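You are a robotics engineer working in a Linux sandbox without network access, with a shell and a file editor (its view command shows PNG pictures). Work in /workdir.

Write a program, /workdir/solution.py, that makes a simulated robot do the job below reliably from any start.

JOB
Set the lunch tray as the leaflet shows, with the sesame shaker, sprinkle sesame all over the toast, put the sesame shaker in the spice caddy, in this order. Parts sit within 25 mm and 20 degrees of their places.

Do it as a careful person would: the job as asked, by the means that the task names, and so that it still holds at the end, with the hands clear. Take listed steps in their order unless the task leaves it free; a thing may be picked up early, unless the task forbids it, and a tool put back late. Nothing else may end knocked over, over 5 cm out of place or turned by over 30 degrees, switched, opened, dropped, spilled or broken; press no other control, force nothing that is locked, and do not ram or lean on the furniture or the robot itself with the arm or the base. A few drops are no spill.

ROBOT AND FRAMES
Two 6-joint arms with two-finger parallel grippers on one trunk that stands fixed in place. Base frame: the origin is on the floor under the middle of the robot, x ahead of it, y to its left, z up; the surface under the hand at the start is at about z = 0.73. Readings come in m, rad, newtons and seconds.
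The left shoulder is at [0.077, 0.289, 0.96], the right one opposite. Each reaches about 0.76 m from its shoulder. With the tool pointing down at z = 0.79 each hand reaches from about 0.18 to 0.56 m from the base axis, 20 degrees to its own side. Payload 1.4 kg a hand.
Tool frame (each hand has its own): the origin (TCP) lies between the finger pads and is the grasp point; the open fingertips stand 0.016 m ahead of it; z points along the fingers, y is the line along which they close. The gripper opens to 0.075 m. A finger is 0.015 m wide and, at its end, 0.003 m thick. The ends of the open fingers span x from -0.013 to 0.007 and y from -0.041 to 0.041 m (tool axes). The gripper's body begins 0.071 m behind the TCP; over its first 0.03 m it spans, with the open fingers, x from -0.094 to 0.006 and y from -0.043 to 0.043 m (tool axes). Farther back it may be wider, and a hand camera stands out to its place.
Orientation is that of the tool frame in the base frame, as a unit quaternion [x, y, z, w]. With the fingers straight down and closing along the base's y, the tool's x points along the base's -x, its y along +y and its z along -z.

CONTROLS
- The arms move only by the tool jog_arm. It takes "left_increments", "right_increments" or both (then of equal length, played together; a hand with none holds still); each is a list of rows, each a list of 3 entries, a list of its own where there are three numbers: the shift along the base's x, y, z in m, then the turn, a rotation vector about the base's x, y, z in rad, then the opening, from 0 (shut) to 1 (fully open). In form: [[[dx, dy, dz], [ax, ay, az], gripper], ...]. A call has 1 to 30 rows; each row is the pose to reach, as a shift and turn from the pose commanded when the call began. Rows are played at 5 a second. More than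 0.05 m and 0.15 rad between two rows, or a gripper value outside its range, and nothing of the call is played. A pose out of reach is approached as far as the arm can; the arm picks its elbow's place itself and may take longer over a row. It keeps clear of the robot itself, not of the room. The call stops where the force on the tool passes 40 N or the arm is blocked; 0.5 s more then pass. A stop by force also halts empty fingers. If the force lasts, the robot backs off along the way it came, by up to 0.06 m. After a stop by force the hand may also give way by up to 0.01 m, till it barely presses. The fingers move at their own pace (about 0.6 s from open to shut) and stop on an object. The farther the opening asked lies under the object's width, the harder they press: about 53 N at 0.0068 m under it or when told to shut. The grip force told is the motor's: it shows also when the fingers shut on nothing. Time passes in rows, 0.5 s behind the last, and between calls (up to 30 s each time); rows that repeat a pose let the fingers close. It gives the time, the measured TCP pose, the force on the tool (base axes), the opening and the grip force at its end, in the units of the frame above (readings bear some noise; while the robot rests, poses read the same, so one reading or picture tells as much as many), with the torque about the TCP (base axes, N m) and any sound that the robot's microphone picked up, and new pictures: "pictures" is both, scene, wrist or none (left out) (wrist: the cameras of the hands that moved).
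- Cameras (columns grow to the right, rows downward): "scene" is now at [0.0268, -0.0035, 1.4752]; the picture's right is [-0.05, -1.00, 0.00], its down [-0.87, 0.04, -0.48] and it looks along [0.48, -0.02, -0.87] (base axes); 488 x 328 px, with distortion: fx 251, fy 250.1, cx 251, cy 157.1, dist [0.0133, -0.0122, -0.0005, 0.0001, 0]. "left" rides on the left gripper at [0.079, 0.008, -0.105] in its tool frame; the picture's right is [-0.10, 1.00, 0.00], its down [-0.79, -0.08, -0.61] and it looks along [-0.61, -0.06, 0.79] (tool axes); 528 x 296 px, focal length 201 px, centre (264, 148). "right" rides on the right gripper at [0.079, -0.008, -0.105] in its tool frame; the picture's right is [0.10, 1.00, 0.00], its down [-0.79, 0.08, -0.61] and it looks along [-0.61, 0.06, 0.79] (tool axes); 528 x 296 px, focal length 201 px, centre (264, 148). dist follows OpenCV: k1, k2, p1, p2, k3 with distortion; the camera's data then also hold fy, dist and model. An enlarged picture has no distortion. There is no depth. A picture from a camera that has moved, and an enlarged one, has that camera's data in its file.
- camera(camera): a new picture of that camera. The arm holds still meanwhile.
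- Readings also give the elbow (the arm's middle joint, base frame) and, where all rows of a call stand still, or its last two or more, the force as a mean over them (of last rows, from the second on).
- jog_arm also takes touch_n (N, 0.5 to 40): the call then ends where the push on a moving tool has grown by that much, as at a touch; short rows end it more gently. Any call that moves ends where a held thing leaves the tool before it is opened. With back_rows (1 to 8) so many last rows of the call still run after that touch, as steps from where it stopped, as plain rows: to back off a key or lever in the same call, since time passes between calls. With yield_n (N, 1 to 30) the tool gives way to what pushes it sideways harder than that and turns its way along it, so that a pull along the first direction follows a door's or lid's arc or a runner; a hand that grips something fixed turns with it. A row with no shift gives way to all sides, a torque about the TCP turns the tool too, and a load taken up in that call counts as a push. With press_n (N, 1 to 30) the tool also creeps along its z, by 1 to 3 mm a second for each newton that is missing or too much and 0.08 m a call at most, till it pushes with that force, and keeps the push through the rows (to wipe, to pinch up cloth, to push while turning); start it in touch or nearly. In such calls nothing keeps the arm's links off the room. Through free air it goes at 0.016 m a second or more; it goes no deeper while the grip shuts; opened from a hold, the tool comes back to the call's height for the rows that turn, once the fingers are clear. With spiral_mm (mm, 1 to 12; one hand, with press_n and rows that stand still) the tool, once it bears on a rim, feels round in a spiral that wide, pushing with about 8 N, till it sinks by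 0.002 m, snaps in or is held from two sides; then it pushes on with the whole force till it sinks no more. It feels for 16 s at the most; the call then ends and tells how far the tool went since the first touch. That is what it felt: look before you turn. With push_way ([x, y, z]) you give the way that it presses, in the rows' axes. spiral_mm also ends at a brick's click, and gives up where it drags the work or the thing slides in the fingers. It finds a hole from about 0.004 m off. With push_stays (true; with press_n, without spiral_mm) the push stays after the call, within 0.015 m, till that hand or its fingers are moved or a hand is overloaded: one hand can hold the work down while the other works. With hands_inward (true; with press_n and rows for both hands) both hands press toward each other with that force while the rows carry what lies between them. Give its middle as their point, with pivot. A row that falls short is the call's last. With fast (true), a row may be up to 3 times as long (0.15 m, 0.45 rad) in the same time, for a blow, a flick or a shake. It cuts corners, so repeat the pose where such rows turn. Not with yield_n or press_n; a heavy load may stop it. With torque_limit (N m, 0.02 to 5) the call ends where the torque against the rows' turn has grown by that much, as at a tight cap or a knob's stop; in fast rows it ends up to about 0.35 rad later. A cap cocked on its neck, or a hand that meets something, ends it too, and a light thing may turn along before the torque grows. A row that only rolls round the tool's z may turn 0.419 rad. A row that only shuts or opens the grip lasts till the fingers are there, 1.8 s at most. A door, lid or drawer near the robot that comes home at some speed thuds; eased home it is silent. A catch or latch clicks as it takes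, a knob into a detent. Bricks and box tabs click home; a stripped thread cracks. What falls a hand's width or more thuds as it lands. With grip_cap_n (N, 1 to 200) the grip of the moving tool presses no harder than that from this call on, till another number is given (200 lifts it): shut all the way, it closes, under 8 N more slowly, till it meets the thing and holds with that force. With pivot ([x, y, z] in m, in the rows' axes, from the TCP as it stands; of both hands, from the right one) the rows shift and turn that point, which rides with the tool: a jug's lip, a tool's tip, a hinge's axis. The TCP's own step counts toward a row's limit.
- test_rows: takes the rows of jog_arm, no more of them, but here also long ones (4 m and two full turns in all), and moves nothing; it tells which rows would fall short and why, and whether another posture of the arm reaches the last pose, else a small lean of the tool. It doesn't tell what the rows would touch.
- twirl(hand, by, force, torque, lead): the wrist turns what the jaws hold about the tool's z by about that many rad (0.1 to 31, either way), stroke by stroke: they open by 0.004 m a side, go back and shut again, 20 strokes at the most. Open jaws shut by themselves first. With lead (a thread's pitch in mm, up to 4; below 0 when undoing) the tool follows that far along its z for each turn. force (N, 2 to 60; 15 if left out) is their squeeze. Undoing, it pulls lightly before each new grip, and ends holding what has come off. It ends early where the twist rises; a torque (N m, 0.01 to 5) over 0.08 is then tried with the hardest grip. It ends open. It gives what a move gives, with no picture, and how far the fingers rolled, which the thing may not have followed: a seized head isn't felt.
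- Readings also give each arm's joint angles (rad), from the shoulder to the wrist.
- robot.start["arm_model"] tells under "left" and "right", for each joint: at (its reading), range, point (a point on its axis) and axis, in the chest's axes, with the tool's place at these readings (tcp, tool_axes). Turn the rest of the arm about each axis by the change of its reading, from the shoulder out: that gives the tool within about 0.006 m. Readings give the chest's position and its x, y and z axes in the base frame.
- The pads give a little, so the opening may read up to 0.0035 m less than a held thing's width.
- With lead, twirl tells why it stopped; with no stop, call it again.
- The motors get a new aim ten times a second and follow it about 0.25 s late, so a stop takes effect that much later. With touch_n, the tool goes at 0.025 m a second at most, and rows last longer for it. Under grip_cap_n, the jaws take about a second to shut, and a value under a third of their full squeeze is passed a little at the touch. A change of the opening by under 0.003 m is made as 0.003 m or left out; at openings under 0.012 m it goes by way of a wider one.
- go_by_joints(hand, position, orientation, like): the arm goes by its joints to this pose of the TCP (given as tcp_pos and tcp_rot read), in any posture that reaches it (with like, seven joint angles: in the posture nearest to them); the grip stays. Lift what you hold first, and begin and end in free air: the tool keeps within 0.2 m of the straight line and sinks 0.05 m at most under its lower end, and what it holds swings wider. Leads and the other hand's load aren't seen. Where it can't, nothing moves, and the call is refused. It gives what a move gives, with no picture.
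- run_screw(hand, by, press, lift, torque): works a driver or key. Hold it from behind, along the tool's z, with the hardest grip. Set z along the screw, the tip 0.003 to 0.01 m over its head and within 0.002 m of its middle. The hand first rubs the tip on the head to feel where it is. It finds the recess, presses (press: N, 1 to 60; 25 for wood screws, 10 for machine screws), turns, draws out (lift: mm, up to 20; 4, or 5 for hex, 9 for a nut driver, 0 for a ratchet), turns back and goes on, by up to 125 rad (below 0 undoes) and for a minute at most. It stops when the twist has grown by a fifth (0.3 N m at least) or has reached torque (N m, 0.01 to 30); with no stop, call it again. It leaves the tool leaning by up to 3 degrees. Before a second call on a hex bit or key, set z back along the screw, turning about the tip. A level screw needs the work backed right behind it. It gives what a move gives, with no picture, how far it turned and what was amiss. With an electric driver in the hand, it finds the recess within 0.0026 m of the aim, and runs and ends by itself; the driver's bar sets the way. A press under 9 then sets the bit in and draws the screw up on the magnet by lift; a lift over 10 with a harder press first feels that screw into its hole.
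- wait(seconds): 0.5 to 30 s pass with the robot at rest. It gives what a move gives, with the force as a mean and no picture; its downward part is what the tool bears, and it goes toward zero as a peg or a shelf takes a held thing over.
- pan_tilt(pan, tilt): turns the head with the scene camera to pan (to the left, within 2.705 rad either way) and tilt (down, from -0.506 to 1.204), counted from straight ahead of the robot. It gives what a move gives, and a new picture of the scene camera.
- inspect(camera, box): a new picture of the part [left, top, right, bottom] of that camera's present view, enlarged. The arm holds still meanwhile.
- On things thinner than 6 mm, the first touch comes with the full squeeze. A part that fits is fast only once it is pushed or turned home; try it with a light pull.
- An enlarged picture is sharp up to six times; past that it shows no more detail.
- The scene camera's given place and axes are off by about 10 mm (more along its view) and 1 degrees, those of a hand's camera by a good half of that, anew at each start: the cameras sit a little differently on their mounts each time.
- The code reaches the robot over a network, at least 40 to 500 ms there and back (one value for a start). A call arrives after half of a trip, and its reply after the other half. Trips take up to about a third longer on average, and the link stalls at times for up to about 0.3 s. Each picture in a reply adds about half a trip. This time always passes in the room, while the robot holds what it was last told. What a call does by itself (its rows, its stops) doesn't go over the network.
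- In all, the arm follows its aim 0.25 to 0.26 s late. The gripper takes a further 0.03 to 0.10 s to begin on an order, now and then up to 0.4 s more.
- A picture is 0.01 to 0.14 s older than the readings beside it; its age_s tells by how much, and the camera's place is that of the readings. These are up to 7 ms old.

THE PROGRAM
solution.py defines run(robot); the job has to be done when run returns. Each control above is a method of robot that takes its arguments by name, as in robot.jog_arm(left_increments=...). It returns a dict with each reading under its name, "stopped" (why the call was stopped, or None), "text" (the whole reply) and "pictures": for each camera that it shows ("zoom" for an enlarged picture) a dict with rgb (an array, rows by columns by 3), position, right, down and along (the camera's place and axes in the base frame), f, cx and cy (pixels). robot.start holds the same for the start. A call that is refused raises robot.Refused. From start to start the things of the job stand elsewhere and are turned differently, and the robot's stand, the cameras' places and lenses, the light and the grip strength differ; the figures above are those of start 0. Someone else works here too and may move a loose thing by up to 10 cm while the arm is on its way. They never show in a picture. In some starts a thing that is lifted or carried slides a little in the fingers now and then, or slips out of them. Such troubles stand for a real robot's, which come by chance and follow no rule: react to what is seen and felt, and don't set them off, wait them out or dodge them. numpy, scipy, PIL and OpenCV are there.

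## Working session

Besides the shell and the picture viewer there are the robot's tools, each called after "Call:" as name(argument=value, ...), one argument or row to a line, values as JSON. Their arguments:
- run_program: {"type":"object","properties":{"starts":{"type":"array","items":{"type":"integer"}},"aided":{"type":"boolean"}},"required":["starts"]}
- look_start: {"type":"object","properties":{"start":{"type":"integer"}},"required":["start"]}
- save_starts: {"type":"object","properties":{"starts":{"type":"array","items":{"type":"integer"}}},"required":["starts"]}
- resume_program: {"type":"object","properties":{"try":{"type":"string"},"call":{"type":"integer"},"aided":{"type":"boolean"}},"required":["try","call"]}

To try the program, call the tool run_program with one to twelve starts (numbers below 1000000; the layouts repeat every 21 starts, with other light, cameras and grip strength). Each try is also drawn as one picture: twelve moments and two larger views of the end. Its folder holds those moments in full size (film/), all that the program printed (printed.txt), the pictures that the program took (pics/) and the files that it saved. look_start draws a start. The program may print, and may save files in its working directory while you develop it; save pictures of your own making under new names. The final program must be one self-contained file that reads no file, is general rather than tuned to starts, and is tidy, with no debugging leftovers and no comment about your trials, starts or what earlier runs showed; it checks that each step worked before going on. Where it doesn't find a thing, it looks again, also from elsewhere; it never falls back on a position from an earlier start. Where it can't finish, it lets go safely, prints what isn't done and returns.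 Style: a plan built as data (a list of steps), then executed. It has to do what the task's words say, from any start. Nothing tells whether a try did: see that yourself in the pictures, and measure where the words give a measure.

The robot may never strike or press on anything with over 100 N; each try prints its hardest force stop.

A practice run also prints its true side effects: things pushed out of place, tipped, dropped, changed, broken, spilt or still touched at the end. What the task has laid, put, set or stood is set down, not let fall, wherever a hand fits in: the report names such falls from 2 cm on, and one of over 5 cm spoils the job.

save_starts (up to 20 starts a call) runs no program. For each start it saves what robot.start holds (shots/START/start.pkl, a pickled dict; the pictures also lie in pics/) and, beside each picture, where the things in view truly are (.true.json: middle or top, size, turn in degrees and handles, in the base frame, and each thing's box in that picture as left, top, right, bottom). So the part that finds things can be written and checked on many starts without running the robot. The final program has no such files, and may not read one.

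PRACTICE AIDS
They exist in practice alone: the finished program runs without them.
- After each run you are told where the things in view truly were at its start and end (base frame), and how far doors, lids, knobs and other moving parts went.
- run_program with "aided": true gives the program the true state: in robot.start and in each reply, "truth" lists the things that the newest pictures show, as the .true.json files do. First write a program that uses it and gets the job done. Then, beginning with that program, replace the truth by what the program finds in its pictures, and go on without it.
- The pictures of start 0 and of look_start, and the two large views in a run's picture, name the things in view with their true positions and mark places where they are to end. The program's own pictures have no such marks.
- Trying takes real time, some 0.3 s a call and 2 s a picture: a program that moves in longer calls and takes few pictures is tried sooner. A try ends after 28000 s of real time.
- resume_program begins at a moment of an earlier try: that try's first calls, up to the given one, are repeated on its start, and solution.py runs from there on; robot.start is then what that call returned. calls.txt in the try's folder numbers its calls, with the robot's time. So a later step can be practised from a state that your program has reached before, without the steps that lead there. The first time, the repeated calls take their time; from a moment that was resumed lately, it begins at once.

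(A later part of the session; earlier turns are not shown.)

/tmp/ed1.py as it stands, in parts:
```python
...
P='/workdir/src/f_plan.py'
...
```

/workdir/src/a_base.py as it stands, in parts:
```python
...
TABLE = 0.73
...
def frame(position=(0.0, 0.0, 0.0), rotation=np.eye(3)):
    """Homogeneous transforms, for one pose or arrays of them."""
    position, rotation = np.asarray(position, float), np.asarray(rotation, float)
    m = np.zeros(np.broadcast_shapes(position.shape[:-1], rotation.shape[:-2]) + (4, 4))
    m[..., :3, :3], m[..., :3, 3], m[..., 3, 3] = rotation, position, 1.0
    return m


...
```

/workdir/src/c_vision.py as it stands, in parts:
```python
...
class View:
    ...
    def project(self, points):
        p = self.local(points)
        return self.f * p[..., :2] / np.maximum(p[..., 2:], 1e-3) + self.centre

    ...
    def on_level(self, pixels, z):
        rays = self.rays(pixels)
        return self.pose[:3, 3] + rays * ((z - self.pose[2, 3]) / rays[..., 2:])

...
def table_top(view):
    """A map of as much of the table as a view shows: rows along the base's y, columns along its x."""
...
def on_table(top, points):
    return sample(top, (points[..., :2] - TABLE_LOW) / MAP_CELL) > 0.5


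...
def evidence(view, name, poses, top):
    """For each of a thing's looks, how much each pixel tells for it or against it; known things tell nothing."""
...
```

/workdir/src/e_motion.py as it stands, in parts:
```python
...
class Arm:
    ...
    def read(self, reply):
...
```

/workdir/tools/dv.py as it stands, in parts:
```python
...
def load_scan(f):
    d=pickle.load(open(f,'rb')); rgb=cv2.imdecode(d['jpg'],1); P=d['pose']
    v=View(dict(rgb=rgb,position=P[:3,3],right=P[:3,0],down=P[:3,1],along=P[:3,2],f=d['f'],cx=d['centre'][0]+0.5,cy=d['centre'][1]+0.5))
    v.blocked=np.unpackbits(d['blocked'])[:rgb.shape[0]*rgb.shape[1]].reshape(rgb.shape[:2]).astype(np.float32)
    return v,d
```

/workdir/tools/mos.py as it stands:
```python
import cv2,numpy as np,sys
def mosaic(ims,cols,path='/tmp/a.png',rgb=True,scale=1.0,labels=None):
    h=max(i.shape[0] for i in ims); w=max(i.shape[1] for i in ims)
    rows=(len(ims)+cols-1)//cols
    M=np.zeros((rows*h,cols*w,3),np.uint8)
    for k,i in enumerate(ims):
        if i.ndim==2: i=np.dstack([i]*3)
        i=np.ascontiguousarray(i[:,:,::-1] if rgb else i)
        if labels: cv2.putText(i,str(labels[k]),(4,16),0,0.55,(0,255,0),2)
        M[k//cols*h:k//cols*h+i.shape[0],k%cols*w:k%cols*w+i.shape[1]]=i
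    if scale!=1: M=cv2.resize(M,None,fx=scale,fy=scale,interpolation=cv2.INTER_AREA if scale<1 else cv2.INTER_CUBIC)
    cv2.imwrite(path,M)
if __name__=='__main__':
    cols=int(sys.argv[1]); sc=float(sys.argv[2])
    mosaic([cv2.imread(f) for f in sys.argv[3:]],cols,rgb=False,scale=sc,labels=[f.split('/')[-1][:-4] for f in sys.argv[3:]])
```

```bash
cd /workdir; cat src/h_job.py
```

```text
# ---------------------------------------------------------------- handling things

def grasp(world, name, choice):
    """Comes down on a thing, looking on the way, and grips it."""
    arm, opening = choice.arm, HOLDS[name].opening

    def tool():
        return world.poses[name] @ choice.cock @ choice.grip

    def over():
        return standoff(name, world.poses[name], tool())

    stops = route(arm, arm.joints(over())[0], world.poses, opening)
    arm.opening = opening
    arm.follow(joint_line(*stops[:-1]))
    world.look(arm, name)
    arm.reach(over(), 0.03, 0.003)
    world.look(arm, name)
    arm.reach(over(), within=0.002)
    arm.reach(tool())
    close_on(arm, name)


def take(world, name, choice):
    """Grips a thing, lifts it clear and brings it upright."""
    grasp(world, name, choice)
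    arm, start, others = choice.arm, world.poses[name] @ choice.cock, without(world.poses, name)
    arm.held, arm.grip = name, inverse(start) @ arm.tool
    world.taken.add(name)
    rise = rise_needed(apply(start, thing_points(name))[None], others)[0]
    hover(world, arm, lambda: shifted(start, max(rise, 0.012) * UP))
    if tilt_of(start) > ASKEW:
        level = righted(arm, name, arm.grip, world.poses[name], others)
        if level:
            arm.follow(level[1], 0.02)
            hover(world, arm, lambda: level[0])


def close_on(arm, name):
    """Grips a thing. The fingers land up to a millimetre off their aim, so a frail one is felt for, ever narrower."""
    hold = HOLDS[name]
    for opening in hold.width + np.linspace(0.0006, -0.0004, 40) if hold.frail else [0.0]:
        if hold.frail:
            arm.fingers(opening + 0.0035)
        arm.fingers(opening, hold.force)
        if arm.feels(name, 0.6) and not (hold.frail and arm.width > hold.width - 0.00025):
            return
    arm.fingers(hold.opening)
    raise Trouble(f"the fingers didn't close on the {name}")


def hover(world, arm, goal, anchor=None):
    """Brings the held thing to a pose nearby, and corrects that till the camera sees it there and level."""
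    points = thing_points(arm.held)
    for _ in range(4):
        arm.reach(goal() @ arm.grip, 0.008, 0.002)
        world.look(arm, anchor)
        if abs(apply(world.poses[arm.held], points) - apply(goal(), points)).max() < 0.004:
            return


def carry(world, arm, goal):
    """Brings the held thing over a goal; returns the turn about its axis that suits there, or None if none does."""
    name, start = arm.held, upright(arm.tool @ inverse(arm.grip))
    others, spins = without(world.poses, name), spins_of(name)
    costs = grip_costs(arm, name, goal, release_pose(name, goal, spins @ arm.grip), release_width(name), others, 0.0)
    costs += [0.15 * abs(wrap(yaw_of(goal @ spin) - yaw_of(start))) for spin in spins]
    for k in np.argsort(costs)[:np.isfinite(costs).sum()]:
        if travel(world, arm, goal @ spins[k]):
            return spins[k]
    return None


def travel(world, arm, goal):
    """Carries the held thing upright to just over a pose, if there is a way."""
    start = shifted(upright(arm.tool @ inverse(arm.grip)), -0.012 * UP)
    way = carry_route(arm, arm.held, arm.grip, start, goal, without(world.poses, arm.held))
    if way:
        arm.follow(joint_line(arm.q, way[1][0]), 0.01)
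        arm.follow(way[1], HOLDS[arm.held].speed)
        world.put(arm.held, arm.tool @ inverse(arm.grip))
    return bool(way)


def set_down(world, arm, goal, anchor=None):
    """Lowers the held thing from over its goal, looking on the way, and lets it go."""
    name = arm.held
    world.look(arm, anchor)
    height = world.poses[name][2, 3] - goal()[2, 3]
    for stop in (height, 0.02) if height > 0.04 else (height,):
        hover(world, arm, lambda: shifted(goal(), max(stop, 0.012) * UP), anchor)
    tool = release_pose(name, goal(), arm.grip)
    arm.reach(shifted(tool, 0.004 * UP), 0.008)
    arm.follow(joint_line(arm.q, arm.joints(shifted(tool, -0.0015 * UP))[0]), 0.004)
    let_go(world, arm, name, goal())


def let_go(world, arm, name, pose):
    arm.held = None
    arm.fingers(max(arm.width + 0.011, 0.013))
    world.put(name, pose)
    arm.follow(joint_line(arm.q, arm.joints(standoff(name, pose, arm.tool))[0]), 0.012)


def hold_aside(world, arm):
    """Brings the held thing over a free spot on the arm's own side, and returns its pose on that spot."""
    spots = free_spots(arm.held, world.poses, world.top)
    spots = spots[np.argsort(np.linalg.norm(spots[:, :2] - [0.3, 0.45 * SIDE[arm.hand]], axis=1))]
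    for spot, turned in product(spread_out(spots, 40), (0.0, -0.6, 0.6)):
        pose = frame(spot, about(2, yaw_of(arm.tool @ inverse(arm.grip)) + turned))
        spin = carry(world, arm, pose)
        if spin is not None:
            return pose @ spin
    raise Trouble(f"no free spot for the {arm.held}")


def set_aside(world, arm):
    pose = hold_aside(world, arm)
    set_down(world, arm, lambda: pose)


def fetch(world, name, goal, further=None):
    """The arm that holds a thing with a grip that suits its goal."""
    for _ in range(6):
        for arm in world.arms:
            if arm.held == name:
                return arm
        world.require(name)
        choice = choose_grip(world.arms, name, world.poses[name], goal(), world.poses, further)
        if choice is None:
            make_way(world, name, goal(), further)
        elif choice.arm.calibrated:
            take(world, name, choice)
        else:
            world.prepare(choice.arm)
            world.park(choice.arm)
    raise Trouble(f"no grip for the {name}")


def make_way(world, name, goal, further):
    """Moves a thing to where a grip suits its goal, or else moves what leaves no room for the hand."""
    relay = choose_relay(world.arms, name, goal, world.poses, world.top, further) if name != "straw" else None
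    if relay is not None:
        arm = fetch(world, name, lambda: relay)
        spin = carry(world, arm, relay)
        if spin is None:
            raise Trouble(f"no way to carry the {name}")
        set_down(world, arm, lambda: relay @ spin)
    else:
        other = in_the_way(world.arms, name, goal, world.poses)
        if other is None:
            raise Trouble(f"no grip for the {name}")
        set_aside(world, fetch(world, other, lambda: None))
    world.survey()


def stand_up(world, name):
    """Takes a thing that lies, with the hand slanted over its top end, and turns it upright; returns the arm."""
    lying = FALLS[name].lying

    def slant(arm, grip):
        grip = inverse(lying) @ grip
        return 0.0 if apply(grip, BODY_CORNERS)[:, 2].min() > 0.006 and (grip @ arm.mount)[2, 3] > 0.036 else np.inf

    arm = fetch(world, fallen(name), lambda: None, slant)
    grip = inverse(lying) @ arm.grip
    level = righted(arm, name, grip, arm.tool @ inverse(grip), without(world.poses, fallen(name)))
    if level is None:
        raise Trouble(f"no way to turn the {name} upright")
    world.forget(fallen(name))
    arm.held, arm.grip = name, grip
    arm.follow(level[1], 0.02)
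    hover(world, arm, lambda: level[0])
    return arm


def bring(world, step, further=None):
    """Holds a step's thing over its place; returns the arm and that place's pose as a function."""
    def goal():
        return world.poses[step.anchor] @ frame(step.place)

    for _ in range(2):
        arm = fetch(world, step.thing, goal, further)
        spin = carry(world, arm, goal())
        if spin is not None:
            return arm, lambda: goal() @ spin
        if step.thing != "straw":
            set_aside(world, arm)
            world.survey()
    raise Trouble(f"no way to carry the {step.thing}")


def set_thing(world, step):
    arm, goal = bring(world, step)
    set_down(world, arm, goal, step.anchor)


def stands(world, step):
    """Whether the latest pictures show a thing at its place."""
    if world.missing & {step.thing, step.anchor} or step.thing in world.held():
        return False
    off = inverse(world.poses[step.anchor] @ frame(step.place)) @ world.poses[step.thing]
    period = SHAPES[step.thing].period
    return np.linalg.norm(off[:2, 3]) < 0.017 and (not period or abs(wrap(yaw_of(off), period)) < np.radians(13))


# ---------------------------------------------------------------- room at the tray's near edge

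NEAREST_PLACE = 0.225


def lack_of_room(world, step):
    """How much farther from the robot a place on the tray has to lie for a hand to fit in there."""
    return NEAREST_PLACE - apply(inverse(world.poses["robot"]) @ world.poses["tray"], step.place)[0]


def has_room(world, step):
    return "tray" in world.poses and lack_of_room(world, step) < 0.02


def slide_tray(world, step):
    """Pinches the tray's rim and drags it a little away from the robot."""
    tray, shift = world.poses["tray"], np.array([min(lack_of_room(world, step), 0.04), 0.0, 0.0])
    grips, costs = grips_for("tray")
    choices = [Choice(cost, arm, spin @ grip, frame()) for arm, spin in product(world.arms, spins_of("tray"))
               for grip, cost in zip(grips, costs + grip_costs(
                   arm, "tray", tray, tray @ spin @ grips, HOLDS["tray"].opening, without(world.poses, "tray")))]
    choice = min(choices, key=lambda choice: choice.cost + 2 * (not choice.arm.calibrated))
    if not np.isfinite(choice.cost):
        raise Trouble("no grip for the tray")
    world.prepare(choice.arm)
    grasp(world, "tray", choice)
    try:
        choice.arm.reach(shifted(choice.arm.tool, shift), 0.005, 0.006)
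    finally:
        let_go(world, choice.arm, "tray", shifted(world.poses["tray"], shift))


# ---------------------------------------------------------------- the straw

PECK_DEPTH, PECK_GAIN, PECK_RISE, TEST_DEPTH = 0.004, 0.0006, 0.012, 0.012


def straw_end(world, arm):
    """Where an enlarged picture shows the straw to end on the milk's top, from the hole: toward the camera, across.

    Also returns those two directions, and the line of sight scaled to sink by 1.
    """
    view = world.hand_view(arm, arm.box_round(apply(world.poses["milk"], [0, 0, MILK_TOP]), 130))
    spreads = {"milk": looseness(0.003, 0.003, 0.003, 0.02)}
    poses, seen, _ = fit(view, {"milk": world.poses["milk"]}, spreads, reaches=(24, 16, 10, 6, 4, 3))
    hole = apply(poses["milk"], [0, 0, MILK_TOP])
    sight = hole - view.pose[:3, 3]
    toward = unit(-sight * [1, 1, 0])
    axes = np.array([toward, np.cross(UP, toward)])
    straw = cv2.morphologyEx(np.uint8(view.layer("rosy") > 0.5), cv2.MORPH_OPEN, np.ones((5, 5)))
    points = (view.on_level(np.argwhere(straw)[:, ::-1], hole[2]) - hole) @ axes.T
    points = points[np.linalg.norm(points, axis=1) < 0.024]
    if seen["milk"][0] < 0.3 or not len(points):
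        raise Trouble("the straw and its hole aren't both seen")
    farthest = points[:, 0].max()
    return np.array([farthest, points[points[:, 0] > farthest - 0.004, 1].mean()]), axes, sight / -sight[2]


def enter_hole(world, arm):
    """Pecks at the milk's top, aiming anew from where the tip came down, till the straw is in the hole.

    A tip that only seems to be in slides up in the fingers when it is pushed, and then leaves the hole with the
    hand's first step back. Returns how far the straw has slid in such tests.
    """
    tip = (arm.tool @ inverse(arm.grip))[:3, 3]
    end, axes, sight = straw_end(world, arm)
    shift = ([STRAW_RADIUS, 0] - end) @ axes + sight * (tip[2] - world.poses["milk"][2, 3] - MILK_TOP) - PECK_DEPTH * UP
    slid = 0.0
    while slid < 0.045:
        arm.creep(tip, (shift[2] + PECK_RISE) * UP, shift + PECK_RISE * UP, shift)
        end, axes, _ = straw_end(world, arm)
        shift, slid = 0.7 * ([STRAW_RADIUS, 0] - end) @ axes - PECK_GAIN * UP, slid + PECK_GAIN
        if np.all(abs(end - [0.0031, 0]) < [0.001, 0.0013]):
            back = 0.008 * UP + 0.005 * np.sign(end[1]) * axes[1]
            arm.creep(tip, -TEST_DEPTH * UP)
            arm.creep(tip, back[2] * UP, back)
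            if np.all(abs(straw_end(world, arm)[0] - [0.0025, 0]) < 0.0022):
                return slid
            shift, slid = shift - back, slid + TEST_DEPTH
    raise Trouble("the straw doesn't find the hole")


def stick_in(world, step):
    """Brings the straw over its hole and into it, and slides it to the bottom."""
    arm, goal = bring(world, step, sight_cost)
    if world.look(arm, step.anchor)["straw"][0] < 0.3 and arm.squeeze < 0.4:
        arm.held = None
        raise Slip("straw")
    hover(world, arm, lambda: shifted(goal(), (MILK_TOP - SEAT + 0.012) * UP), step.anchor)
    slid = enter_hole(world, arm)
    tool = goal() @ arm.grip
    room = apply(tool, finger_points(arm.width))[:, 2].min() - (world.poses["milk"][2, 3] + MILK_TOP + 0.008)
    arm.follow(joint_line(arm.q, arm.joints(shifted(tool, -min(slid, room) * UP))[0]), 0.006)
    let_go(world, arm, "straw", goal())


# ---------------------------------------------------------------- the sesame

ENOUGH_SEEDS = 16
TIP_PER_SEED = np.radians(1 / 35)  # seeds come out only down to a level, so the shaker is tipped ever farther


def dose(world, arm, way, spots, tips):
    """Tips the shaker over the toast, shakes it once over each spot at that spot's tip, and sets it upright again."""
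    shakers = tipped(world.poses["toast"], TOAST_SPOTS[[spots[0], *spots]], [DRY_TIP, *tips], *way)
    shakers = cleared(arm, arm.grip, shakers, world.poses)
    level = righted(arm, "shaker", arm.grip, shakers[0], without(world.poses, "shaker"))
    if not (level and travel(world, arm, shifted(level[0], -0.012 * UP))):
        raise Trouble("no way to carry the shaker to the toast")
    world.look(arm, "plate")
    arm.follow(level[1][::-1], 0.03)
    try:
        for shaker in shakers[1:]:
            back, forth = arm.joints(np.array([shaker @ SHAKE, shaker]) @ arm.grip)[0]
            arm.follow(joint_line(arm.q, forth), 0.015)
            arm.play([back, forth], fast=True)
    finally:
        if arm.held:
            arm.follow(joint_line(arm.q, *level[1]), 0.03)


def sprinkle(world, step):
    """Doses the toast's barest spots till none is bare, or till the shaker has slid and needs a new grip."""
    def stowed():
        return world.poses["shaker"] if "caddy" in world.missing else world.poses["caddy"] @ frame(CADDY_FLOOR * UP)

    arm = fetch(world, "shaker", stowed, lambda arm, grip: choose_pour(arm, grip, world.poses)[0])
    hold_aside(world, arm)
    counts, grip, flows = world.seed_counts(), arm.grip, False
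    tip, rate = LEAST_TIP + max(counts.sum(), 0) * TIP_PER_SEED, 1.2
    while counts.min() < ENOUGH_SEEDS and np.linalg.norm(gap(grip, arm.grip)[:3]) < 0.005:
        spots = np.sort(np.argsort(np.maximum(counts, 2), kind="stable")[:min(np.sum(counts < ENOUGH_SEEDS), 5)])
        tips = tip + np.radians(rate) * np.arange(len(spots))
        way, most = farthest_pour(arm, world.poses, tips[-1])
        if most < tip - np.radians(2):
            break
        dose(world, arm, way, spots, np.minimum(tips, most))
        hold_aside(world, arm)
        before, counts = counts, world.seed_counts()
        gain = np.sum(counts - before)
        if flows and gain < 4 * len(spots) - 6:
            break
        flows, tip = flows or gain > 50, tips[-1] + np.radians(rate)
        rate = np.interp(gain / len(spots), [25, 60], [1.2, 0.6])
    world.sprinkled = counts.min() >= ENOUGH_SEEDS * 0.6
    if not world.sprinkled:
        set_aside(world, arm)


def is_sprinkled(world, step):
    return world.sprinkled


# ---------------------------------------------------------------- the job

class Step(NamedTuple):
    """What is done with a thing, how the result is checked, and its place in the frame of an anchor."""
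    act: Callable
    is_done: Callable
    thing: str
    anchor: str
    place: tuple = (0.0, 0.0, 0.0)


# The tray's x points to the leaflet's right, its y to the leaflet's top.
PLAN = [
    Step(set_thing, stands, "plate", "tray", (-0.072, -0.031, TRAY_FLOOR)),
    Step(set_thing, stands, "bowl", "tray", (0.106, -0.025, TRAY_FLOOR)),
    Step(set_thing, stands, "salad", "tray", (0.025, 0.082, TRAY_FLOOR)),
    Step(set_thing, stands, "milk", "tray", (0.135, 0.089, TRAY_FLOOR)),
    Step(stick_in, stands, "straw", "milk", (0.0, 0.0, SEAT)),
    Step(set_thing, stands, "mandarin", "tray", (-0.134, 0.097, TRAY_FLOOR)),
    Step(set_thing, stands, "jelly", "tray", (-0.062, 0.099, TRAY_FLOOR)),
    Step(slide_tray, has_room, "tray", "robot", (0.086, -0.107, TRAY_FLOOR)),
    Step(set_thing, stands, "spoon", "tray", (0.086, -0.107, TRAY_FLOOR)),
    Step(sprinkle, is_sprinkled, "shaker", "toast"),
    Step(set_thing, stands, "shaker", "caddy", (0.0, 0.0, CADDY_FLOOR)),
]
TRIES = 8


def work(world, step):
    """Does a step, after putting down what it doesn't need and setting up a shaker that has toppled."""
    for arm in world.arms:
        if arm.held not in (None, step.thing):
            set_aside(world, arm)
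            world.survey()
    if fallen("shaker") in world.poses:
        set_aside(world, stand_up(world, "shaker"))
        world.survey()
    world.require(step.anchor)
    if not world.held():
        world.require(step.thing)
    if not step.is_done(world, step):
        step.act(world, step)


def attempt(action, world, *arguments):
    """Runs an action and tells whether it went through."""
    try:
        action(world, *arguments)
    except Trouble as trouble:
        print(f"Trouble: {trouble}")
        if isinstance(trouble, Slip):
            world.forget(*trouble.args)
        return False
    return True


def run(robot):
    """Does the first step whose result isn't seen, and looks again, till all are done or out of tries."""
    world, tries = World(robot), dict.fromkeys(PLAN, TRIES)
    while True:
        attempt(World.survey, world)
        left = [step for step in PLAN if not step.is_done(world, step)]
        step = next((step for step in left if tries[step]), None)
        if step is None:
            break
        tries[step] -= 1
        if not attempt(work, world, step):
            for arm in world.arms:
                if arm.held:
                    attempt(hold_aside, world, arm)
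            if not world.held():
                world.missing.add(step.thing)
    for arm in world.arms:
        if not arm.held or attempt(set_aside, world, arm):
            attempt(World.park, world, arm)
    for step in left:
        print(f"Not done: {step.act.__name__} {step.thing}, {step.anchor}")
```

```bash
cd /workdir; cat dev/log.py dev/t_drop.py dev/t_resume.py; cat tools/lg.sh tools/sum.sh; cat /tmp/ly.py; cat tools/dv.py; ls runs/047_start0 | head -100
```

```text
# ---- dev logging (not part of the final program)
import pickle,sys,traceback,time
NAMES={'tray':'lunch tray','plate':'toast plate','bowl':'goulash bowl','salad':'sprout salad dish','milk':'small milk pack','mandarin':'mandarin','jelly':'grape jelly cup','spoon':'school spoon','straw':'drinking straw','shaker':'sesame shaker','caddy':'caddy','toast':'honey toast','fallen shaker':'sesame shaker','fallen straw':'drinking straw'}
np.set_printoptions(precision=1,suppress=True,linewidth=200)
LOG=open('log.txt','w'); STATE={'n':0,'truth':{},'pic':0,'clock':0}
def log(*a): print('[%d]'%STATE['n'],*a,file=LOG,flush=True)
def _tr(r):
    for t in r.get('truth',None) or []:
        old=STATE['truth'].get(t['name']); STATE['truth'][t['name']]=t
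        if old and t['name']!='honey toast' and NAMES.get(STATE.get('last'))!=t['name']:
            a,b=(np.array(x.get('centre',x.get('top'))) for x in (old,t))
            if np.linalg.norm(a-b)>0.005: log('  MOVED',t['name'],a*1000,'->',b*1000,'tilt',t.get('tilt'),'yaw',old.get('yaw'),t.get('yaw'))
class Spy:
    def __init__(s,robot):
        s.r=robot; s.start=robot.start; s.Refused=robot.Refused; _tr(robot.start)
        if not all(h in s.start.get('pictures',{}) for h in SIDE):
            rs={h:robot.camera(camera=h) for h in SIDE}; s.start={**s.start,**rs['left'],'pictures':{h:rs[h]['pictures'][h] for h in SIDE}}
    def __getattr__(s,k):
        f=getattr(s.r,k)
        def g(**kw):
            r=f(**kw); STATE['n']+=1; STATE['reply']=r; _tr(r)
            for h in SIDE:
                if h+'_force' in r: STATE[h]=np.array(r[h+'_force'])
            extra=[l for l in r.get('text','').split('\n') if not l.startswith(('left_','right_','clock','chest','head','left joints','right joints'))]
            if k not in('inspect','camera','pan_tilt','test_rows') and (extra or r.get('stopped')): log('  !',k,r.get('stopped'),' | '.join(extra)[:300])
            return r
        return g
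def truth_of(n):
    t=STATE['truth'].get(NAMES.get(n))
    return '' if not t else 'TRUE %s z0 %s tilt %s yaw %s'%(t.get('centre',t.get('top')),t.get('foot_top_z',[0])[0],t.get('tilt'),t.get('yaw'))
def overlay(view,poses,tag):
    im=np.clip(view.rgb,0,255).astype(np.uint8); im[view.blocked>0]=im[view.blocked>0]//4*3
    for name,col,pts,nrm in visible_edges(view,poses,list(poses)):
        for u in view.project(pts): cv2.circle(im,tuple(np.round(u*16).astype(int)),12,(0,255,255),-1,cv2.LINE_AA,4)
    cv2.putText(im,'%d %s'%(STATE['n'],tag),(4,28),0,0.45,(255,0,255),1,cv2.LINE_AA)
    cv2.imwrite('v%03d.jpg'%STATE['n'],im[...,::-1],[1,88])
def wrap_after(owner,name,after,before=None):
    f=getattr(owner,name) if not isinstance(owner,dict) else owner[name]
    def g(*a,**k):
        if before: before(*a,**k)
        out=f(*a,**k)
        if after: after(out,*a,**k)
        return out
    if isinstance(owner,dict): owner[name]=g
    else: setattr(owner,name,g)
G=globals()
def _ti(self,*a): Exception.__init__(self,*a); log('TROUBLE',str(self))
Trouble.__init__=_ti
def _hv(out,w,arm,box=None): STATE['view']=out; STATE['before']=arm.tool; STATE['fits']=[]
wrap_after(World,'hand_view',_hv)
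def _fit(out,*a,**k): STATE.setdefault('fits',[]).append(out)
wrap_after(G,'fit',_fit)
_look0=World.look
def _look(w,arm,target=None):
    try: return _look0(w,arm,target)
    finally:
        d=gap(STATE['before'],arm.tool)*1000; n=arm.held or target; s=''; seen={}
        for f in STATE['fits']: seen.update(f[1])
        if n in w.poses: s='%s pos %s tilt %.1f %s'%(n,w.poses[n][:3,3]*1000,np.degrees(tilt_of(w.poses[n])),truth_of(n))
        log('look',arm.hand[0],target,'d',d.round().astype(int),' '.join('%s %.2f/%d'%(k[:3],*v) for k,v in seen.items() if v[1]),'|',s)
        overlay(STATE['view'],w.shaped(),str(n))
World.look=_look
def _se(out,w,arm):
    m=STATE['fits'][-1][0]['milk']; st=arm.tool@inverse(arm.grip); v=STATE['view']
    cv2.imwrite('e%03d.png'%STATE['n'],cv2.getRectSubPix(np.clip(v.rgb,0,255).astype(np.uint8),(140,140),tuple(v.project(apply(m,[0,0,MILK_TOP]))))[...,::-1])
    t=STATE['truth'].get(NAMES['straw'])
    log('end',out[0]*1000,'read z %.1f seen z %.1f'%((st-w.poses['milk'])[2,3]*1000-72,(st-m)[2,3]*1000-72),'F',STATE[arm.hand],t and 'true z %.0f tilt %s'%(t['foot_top_z'][0]*1000-806,t['tilt']))
wrap_after(G,'straw_end',_se)
wrap_after(G,'enter_hole',lambda out,*a: log('ENTER',out))
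wrap_after(G,'sticks_out',lambda out,*a: log('sticks_out',out))
def _scan(out,w,view,names,camera=None):
    pickle.dump(dict(jpg=cv2.imencode('.jpg',np.clip(view.rgb,0,255).astype(np.uint8),[1,97])[1],blocked=np.packbits(view.blocked>0),pose=view.pose,f=view.f,centre=view.centre,poses=dict(w.poses),truth=dict(STATE['truth']),missing=set(w.missing)),open('s%03d.pkl'%STATE['n'],'wb'))
    log('scan missing',w.missing or '',' '.join('%s%.2f'%(k[:3],v) for k,v in STATE.pop('sc',{}).items())); overlay(view,{k:v for k,v in w.poses.items() if k in SHAPES},'scan')
wrap_after(World,'scan',_scan)
def _det(out,view,name,*a,**k): STATE.setdefault('sc',{})[name]=out[0]
wrap_after(G,'detect',_det)
def _reach(out,arm,tool,*a,**k):
    e=gap(arm.tool,tool)*1000
    if np.linalg.norm(e[:3])>2.5 or abs(STATE[arm.hand]).max()>7: log('  reach err',e,'F',STATE[arm.hand])
wrap_after(Arm,'reach',_reach)
def _fing(out,arm,opening,force=200):
  if not 0.005<opening<0.011 or arm.squeeze>0.3: log('  fingers %.3f'%opening,'width %.4f'%arm.width,'grip',STATE['reply'][arm.hand+'_grip_force'],'F',STATE[arm.hand])
wrap_after(Arm,'fingers',_fing)
def _mount(out,view,tool,width): log('mount',None if out is None else gap(inverse(tool)@view.given,out)*1000)
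wrap_after(G,'fit_mount',_mount)
def _take(w,name,c): STATE['last']=None; log('TAKE',name,c.arm.hand,'tilt %.0f'%(180-np.degrees(tilt_of(c.grip))),'at',c.grip[:3,3]*1000,'cock',rotvec(c.cock[:3,:3]).round(2).tolist(),'cost %.1f'%c.cost,'cpu %.0f'%time.process_time())
wrap_after(G,'grasp',None,_take)
def _hov(w,arm,*a,**k): STATE['last']=arm.held
wrap_after(G,'hover',None,_hov)
wrap_after(G,'choose_relay',lambda out,*a,**k: log('RELAY',None if out is None else out[:3,3]*1000))
wrap_after(G,'carry_route',lambda out,*a,**k: STATE.__setitem__('way',out))
wrap_after(G,'travel',lambda out,w,arm,g: out and log('  travel heights',(STATE['way'][2]-TABLE)*1000,'cost %.2f'%STATE['way'][0]))
def _specks(out,plan):
    im=np.clip(plan,0,255).astype(np.uint8); raw=im.copy()
    for u in out: im[u[1],u[0]]=(0,255,255)
    cv2.imwrite('t%03d.png'%STATE['n'],np.hstack([raw,im])[...,::-1]); STATE['specks']=out
wrap_after(G,'specks',_specks)
def _bare(out,w):
    t=w.poses['toast']; s=STATE['specks']*0.0006+t[:2,3]-0.1; s=s[np.linalg.norm(s-w.poses['plate'][:2,3],axis=1)<0.083]
    on=(abs((s-t[:2,3])@t[:2,:2])<[0.058,0.052]).all(1); old=STATE.get('seeds'); STATE['seeds']=s; txt=''
    log('seeds',out,'n',len(s),'on',on.sum(),txt)
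wrap_after(World,'seed_counts',_bare)
def _cl(out,*a): STATE['cl']=out
wrap_after(G,'cleared',_cl)
def _dose(out,w,arm,way,spots,tips):
    log('  dose spots',spots,'tips',np.degrees(tips),'way',np.degrees(way),'mouth',((apply(STATE['cl'][1:],[MOUTH])[:,0,2]-w.poses['toast'][2,3]-0.02)*1000).round())
wrap_after(G,'dose',_dose)
def _bp(out,views,name,point,poses,top):
    pose=out[1]; log('best_pose',len(views),'%.2f'%out[0],apply(pose,FALLS[name].length/2*UP)*1000,'tilt %.0f head %.0f'%(np.degrees(tilt_of(pose)),np.degrees(np.arctan2(pose[1,2],pose[0,2]))),truth_of(name))
    if len(views)>1:
        ims=[]
        for v in views:
            u=v.project(point); k=v.f/np.linalg.norm(point-v.pose[:3,3])*0.16; im=np.clip(v.rgb,0,255).astype(np.uint8)
            im=cv2.resize(cv2.getRectSubPix(im,(int(k),int(k)),tuple(u)),(260,260))
            for _,_,pts in FALLS[name].looks: cv2.polylines(im,[cv2.convexHull(np.int32((v.project(apply(pose,pts))-u)*260/int(k)+130))],True,(0,255,255),1)
            ims.append(im)
        cv2.imwrite('f%03d.jpg'%STATE['n'],np.hstack(ims)[...,::-1])
        pickle.dump(dict(views=[dict(jpg=cv2.imencode('.jpg',np.clip(v.rgb,0,255).astype(np.uint8),[1,97])[1],blocked=np.packbits(v.blocked>0),pose=v.pose,f=v.f,centre=v.centre) for v in views],name=name,point=point,poses=dict(poses),top=top,truth=dict(STATE['truth'])),open('f%03d.pkl'%STATE['n'],'wb'))
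wrap_after(G,'best_pose',_bp)
wrap_after(G,'in_the_way',lambda out,*a: log('IN THE WAY',out))
_run0=run
def run(robot):
    try: _run0(Spy(robot))
    except Exception: print(traceback.format_exc()[-600:])
    log('END cpu %.0f'%time.process_time())
    T=STATE['truth']
    if 'lunch tray' in T:
        t=T['lunch tray']; y=np.radians(t['yaw']); y=np.radians(-125)+wrap(y+np.radians(125),np.pi); tr=frame(t['centre'],about(2,y))
        log('FINAL',' '.join('%s%s'%(s.thing[:3],((apply(inverse(tr),T[NAMES[s.thing]]['centre'])-s.place)[:2]*1000).round().astype(int)) for s in PLAN if s.anchor=='tray' and NAMES[s.thing] in T))

# ---- dev: drop the shaker on purpose, again and again, and recover it
import os
RNG=np.random.default_rng(int.from_bytes(os.urandom(4),'little'))
def _drops(robot):
    world=World(robot); world.taken={'straw','spoon'}
    attempt(World.survey,world)
    def drop(world):
        arm=fetch(world,'shaker',lambda: world.poses['caddy']@frame(CADDY_FLOOR*UP),lambda a,g: choose_pour(a,g,world.poses)[0])
        way,_=farthest_pour(arm,world.poses,LEAST_TIP)
        spot=RNG.integers(9)
        sh=cleared(arm,arm.grip,tipped(world.poses['toast'],TOAST_SPOTS[[spot,spot]],[DRY_TIP,np.radians(118)],*way),world.poses)
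        level=righted(arm,'shaker',arm.grip,sh[0],without(world.poses,'shaker'))
        travel(world,arm,shifted(level[0],-0.012*UP))
        path=np.vstack([level[1][::-1],joint_line(level[1][0],arm.joints(sh[1]@arm.grip)[0])])
        k=int(len(path)*min(RNG.uniform(0.1,1.4),1)); arm.follow(path[:k],0.03)
        log('DROP at tilt %.0f'%np.degrees(tilt_of(arm.tool@inverse(arm.grip))))
        arm.held=None; arm.fingers(0.06); raise Slip('shaker')
    for n in range(N_DROPS):
        attempt(drop,world)
        for _ in range(4):
            attempt(World.survey,world)
            if 'shaker' not in world.missing and not world.held(): break
            attempt(work,world,Step(lambda *a:None,lambda *a:True,'shaker','tray'))
        log('CYCLE',n,'missing',world.missing,truth_of('shaker'))
        if 'shaker' in world.missing: break
N_DROPS=4
_run0=_drops
_wi=World.__init__
def _winit(self,robot):
    _wi(self,robot); self.taken={'straw','spoon'}
World.__init__=_winit
#!/bin/bash
# short log: tools/lg.sh 047_start0 'pattern'
grep -E "${2:-TROUBLE|RELAY|MOVED|TAKE|best_pose|CYCLE|DROP|WAY|seeds|dose|END}" /workdir/runs/$1/log.txt | sed -E 's/(tra|lea|toa|pla|bow|mil|jel|man|sal|spo|cad|str) ?[0-9.]+(\/[0-9]+)? //g; s/ +/ /g; s/cock \[0.0, 0.0, 0.0\] //' | cut -c1-${3:-170}
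#!/bin/bash
# summary of runs: tools/sum.sh 040
for d in /workdir/runs/$1_start*; do echo "== ${d##*/}"; grep -E "TROUBLE|RELAY|MOVED|FINAL|END|scan missing \{|  ! |ENTER" $d/log.txt | cut -c1-170 | awk '{k=$2 $3 $4 $5 $6 $7; if (c[k]++<2) print}' | head -${2:-14}; grep seeds $d/log.txt | tail -1 | cut -c1-90; echo "doses $(grep -c dose $d/log.txt) $(grep dose $d/log.txt | tail -1 | cut -c1-80)"; done
exec(open('/workdir/tools/dv.py').read())
ims=[]
for f in ['045_start8/s408','045_start5/s607','040_start1/s456','045_start5/s379','045_start8/s363','045_start5/s010']:
    v,d=load_scan(f'runs/{f}.pkl'); n='sesame shaker'; t=d['truth'][n]; P={k:x for k,x in d['poses'].items() if k!='shaker'}
    top=np.max([table_top(load_scan(x)[0]) for x in sorted(glob.glob('runs/'+f.split('/')[0]+'/s*.pkl'))[:6]],0)
    t0=time.time(); res=[best_pose([v],'shaker',p,P,top) for p in likely_points(v,'shaker',P,top)]
    sc,pose=max(res,key=lambda r:r[0]); print(f,[round(float(r[0]),2) for r in res],apply(pose,[0,0,0.043]),'tilt %.0f'%np.degrees(tilt_of(pose)),t['centre'],t['tilt'],'%.1fs'%(time.time()-t0))
    u=v.project(np.array(t['centre'])); im=cv2.resize(cv2.getRectSubPix(np.clip(v.rgb,0,255).astype(np.uint8),(160,140),tuple(u)),None,fx=3,fy=3,interpolation=cv2.INTER_CUBIC)
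    for _,_,pts in FALLS['shaker'].looks:
        h=cv2.convexHull(np.int32((v.project(apply(pose,pts))-u+[80,70])*3)); cv2.polylines(im,[h],True,(0,255,255),1)
    ims.append(im)
mosaic(ims,3)
import sys,glob,pickle,time
sys.path[:0]=['/workdir/tools']
from mos import mosaic
import os
for _f in sorted(glob.glob('/workdir/src/*.py')): exec(compile(open(_f).read(),_f,'exec'))
np.set_printoptions(precision=3,suppress=True,linewidth=170)
NAMES={'tray':'lunch tray','plate':'toast plate','bowl':'goulash bowl','salad':'sprout salad dish','milk':'small milk pack','mandarin':'mandarin','jelly':'grape jelly cup','spoon':'school spoon','straw':'drinking straw','shaker':'sesame shaker','caddy':'caddy'}
def true_poses(T):
    P={}
    for k,n in NAMES.items():
        if n in T:
            t=T[n]; c=t.get('centre',t.get('top')); z=t['foot_top_z'][0] if 'foot_top_z' in t else 0.73
            P[k]=frame([c[0],c[1],z],about(2,np.radians(t['yaw'])))
    return P
def draw(view,poses,scale=1):
    im=np.clip(view.rgb,0,255).astype(np.uint8); im[view.blocked>0]//=2
    im=cv2.resize(im,None,fx=scale,fy=scale,interpolation=cv2.INTER_CUBIC)
    for name,col,pts,nrm in visible_edges(view,poses,list(poses)):
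        for u in view.project(pts): cv2.circle(im,tuple(np.round(((u+0.5)*scale-0.5)*16).astype(int)),16,(0,255,255),-1,cv2.LINE_AA,4)
    return im
def tool_of(r,h): return frame(r[h+'_tcp_pos'],Rotation.from_quat(r[h+'_tcp_rot']).as_matrix())
def q_of(r,h): return np.delete(r[h+'_joint angles'],2)
def block_hand(v,mount,width):
    keep=v.pose; v.pose=mount
    for s in (-1,1):
        c=finger_corners(width,s)
        for k in range(3): v.block(c[4*k:4*k+8],3)
    v.block(BODY_CORNERS,3); v.pose=keep
def load_scan(f):
    d=pickle.load(open(f,'rb')); rgb=cv2.imdecode(d['jpg'],1); P=d['pose']
    v=View(dict(rgb=rgb,position=P[:3,3],right=P[:3,0],down=P[:3,1],along=P[:3,2],f=d['f'],cx=d['centre'][0]+0.5,cy=d['centre'][1]+0.5))
    v.blocked=np.unpackbits(d['blocked'])[:rgb.shape[0]*rgb.shape[1]].reshape(rgb.shape[:2]).astype(np.float32)
    return v,d
calls.txt
f054.jpg
f054.pkl
f099.jpg
f099.pkl
f150.jpg
f150.pkl
f218.jpg
f218.pkl
f262.jpg
f262.pkl
f416.jpg
f416.pkl
film
film.png
log.txt
pics
printed.txt
s007.pkl
s044.pkl
s089.pkl
s141.pkl
s156.pkl
s175.pkl
s181.pkl
s187.pkl
s193.pkl
s208.pkl
s253.pkl
s268.pkl
s296.pkl
s338.pkl
s372.pkl
s392.pkl
solution.py
v007.jpg
v011.jpg
v013.jpg
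v015.jpg
v020.jpg
v022.jpg
v031.jpg
v044.jpg
v047.jpg
v052.jpg
v057.jpg
v059.jpg
v067.jpg
v070.jpg
v074.jpg
v077.jpg
v089.jpg
v091.jpg
v096.jpg
v102.jpg
v105.jpg
v114.jpg
v118.jpg
v120.jpg
v124.jpg
v127.jpg
v129.jpg
v141.jpg
v144.jpg
v147.jpg
v156.jpg
v158.jpg
v160.jpg
v169.jpg
v175.jpg
v181.jpg
v187.jpg
v193.jpg
v208.jpg
v210.jpg
v215.jpg
v220.jpg
v222.jpg
v230.jpg
v235.jpg
v238.jpg
v240.jpg
v253.jpg
v256.jpg
v259.jpg
v268.jpg
v271.jpg
v273.jpg
v282.jpg
v296.jpg
v300.jpg
v302.jpg
v304.jpg
v306.jpg
v310.jpg
v315.jpg
v321.jpg
v326.jpg
v330.jpg
v338.jpg
```

```bash
cd /workdir; cat > /tmp/ly2.py <<'E'
exec(open('/workdir/tools/dv.py').read())
ims=[]
for f in ['047_start0/s296','047_start0/s338']:
    v,d=load_scan(f'runs/{f}.pkl'); n='sesame shaker'; t=d['truth'][n]; P={k:x for k,x in d['poses'].items() if k!='shaker'}
    top=np.max([table_top(load_scan(x)[0]) for x in sorted(glob.glob('runs/'+f.split('/')[0]+'/s*.pkl'))[:6]],0)
    print(t, P['plate'][:3,3],P.get('toast',frame())[:3,3],d['truth']['honey toast'])
    u=v.project(np.array(t['centre']))
    cut=lambda im: cv2.resize(cv2.getRectSubPix(im,(160,140),tuple(u)),None,fx=3,fy=3,interpolation=cv2.INTER_CUBIC)
    ims.append(cut(np.clip(v.rgb,0,255).astype(np.uint8)))
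    ev=evidence(v,'shaker',P,top)
    ims.append(cut(np.dstack([np.uint8(np.clip(ev[0]*100+128,0,255))]*3)))
    ims.append(cut(np.dstack([np.uint8(np.clip(ev[1]*80+128,0,255))]*3)))
mosaic(ims,3)
E
python3 /tmp/ly2.py
```

```text
{'name': 'sesame shaker', 'centre': [0.405, 0.105, 0.784], 'size': [0.042, 0.042, 0.086], 'yaw': 165.0, 'tilt': 49, 'foot_top_z': [0.734, 0.834]} [0.349 0.05  0.734] [0.346 0.05  0.734] {'name': 'honey toast', 'centre': [0.371, 0.057, 0.747], 'corners': [[0.348, -0.021, 0.751], [0.45, 0.051, 0.74], [0.395, 0.132, 0.743], [0.291, 0.07, 0.751]], 'top_z': 0.756}
{'name': 'sesame shaker', 'centre': [0.405, 0.105, 0.784], 'size': [0.042, 0.042, 0.086], 'yaw': 165.0, 'tilt': 49, 'foot_top_z': [0.734, 0.834]} [0.349 0.05  0.734] [0.346 0.048 0.734] {'name': 'honey toast', 'centre': [0.371, 0.057, 0.747], 'corners': [[0.348, -0.021, 0.751], [0.45, 0.051, 0.74], [0.395, 0.132, 0.743], [0.291, 0.07, 0.751]], 'top_z': 0.756}
```

View /tmp/a.png

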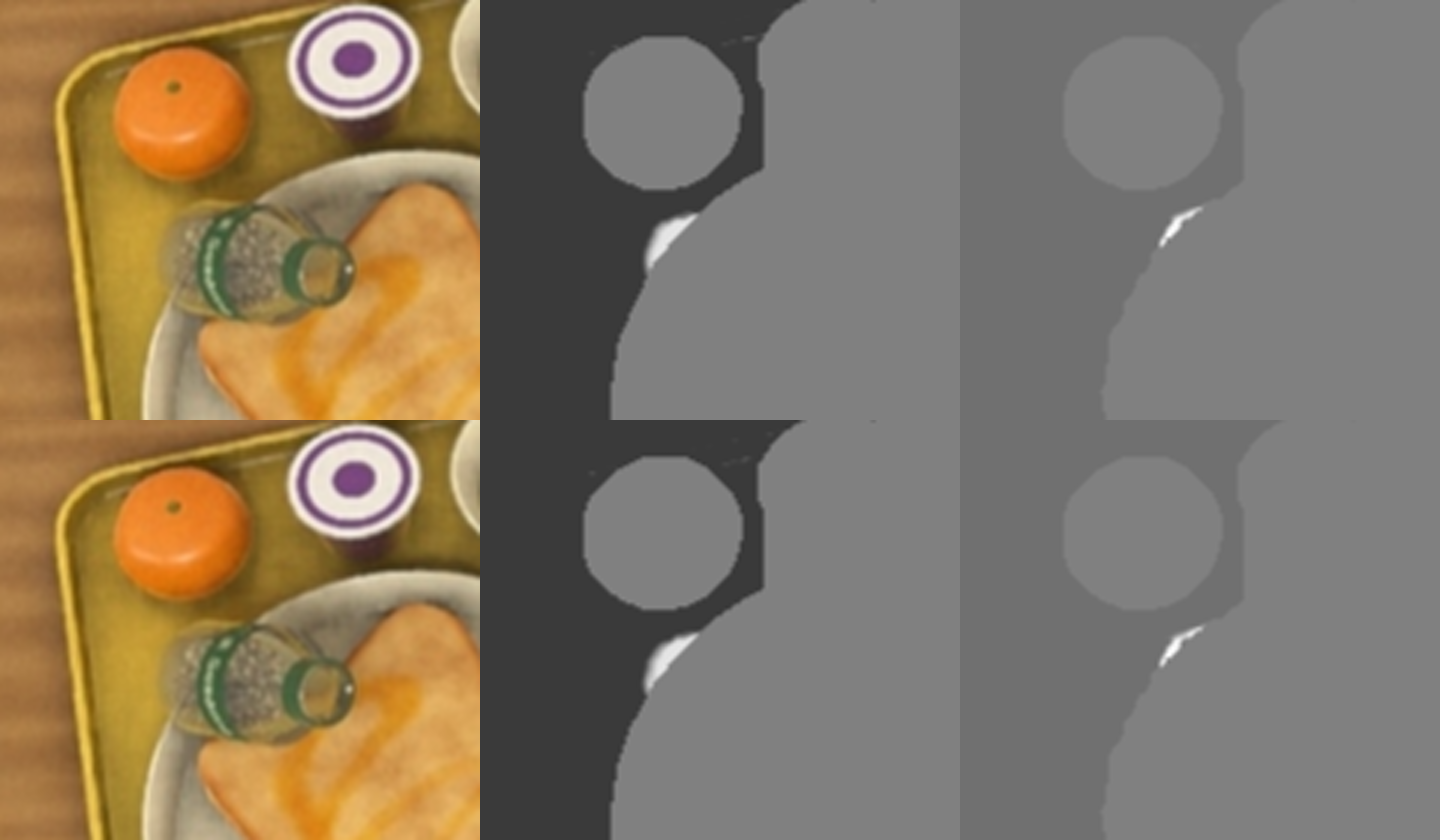

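```bash
cd /workdir; cat > /tmp/ly3.py <<'E'
exec(open('/workdir/tools/dv.py').read())
ims=[]
for f in ['047_start0/s296','045_start5/s010','045_start8/s408','045_start6/s010']:
    if not os.path.exists(f'runs/{f}.pkl'): f=sorted(glob.glob('runs/'+f.split('/')[0]+'/s*.pkl'))[0][5:-4]
    v,d=load_scan(f'runs/{f}.pkl')
    top=table_top(v)
    ins=on_table(top,v.on_level(np.indices(v.size).T,TABLE))
    im=np.clip(v.rgb,0,255).astype(np.uint8); im[~ins]=im[~ins]//2+np.uint8([0,0,100])
    ims.append(cv2.resize(im,None,fx=0.5,fy=0.5,interpolation=cv2.INTER_AREA))
mosaic(ims,2)
E
python3 /tmp/ly3.py
```

```text
(no output)
```

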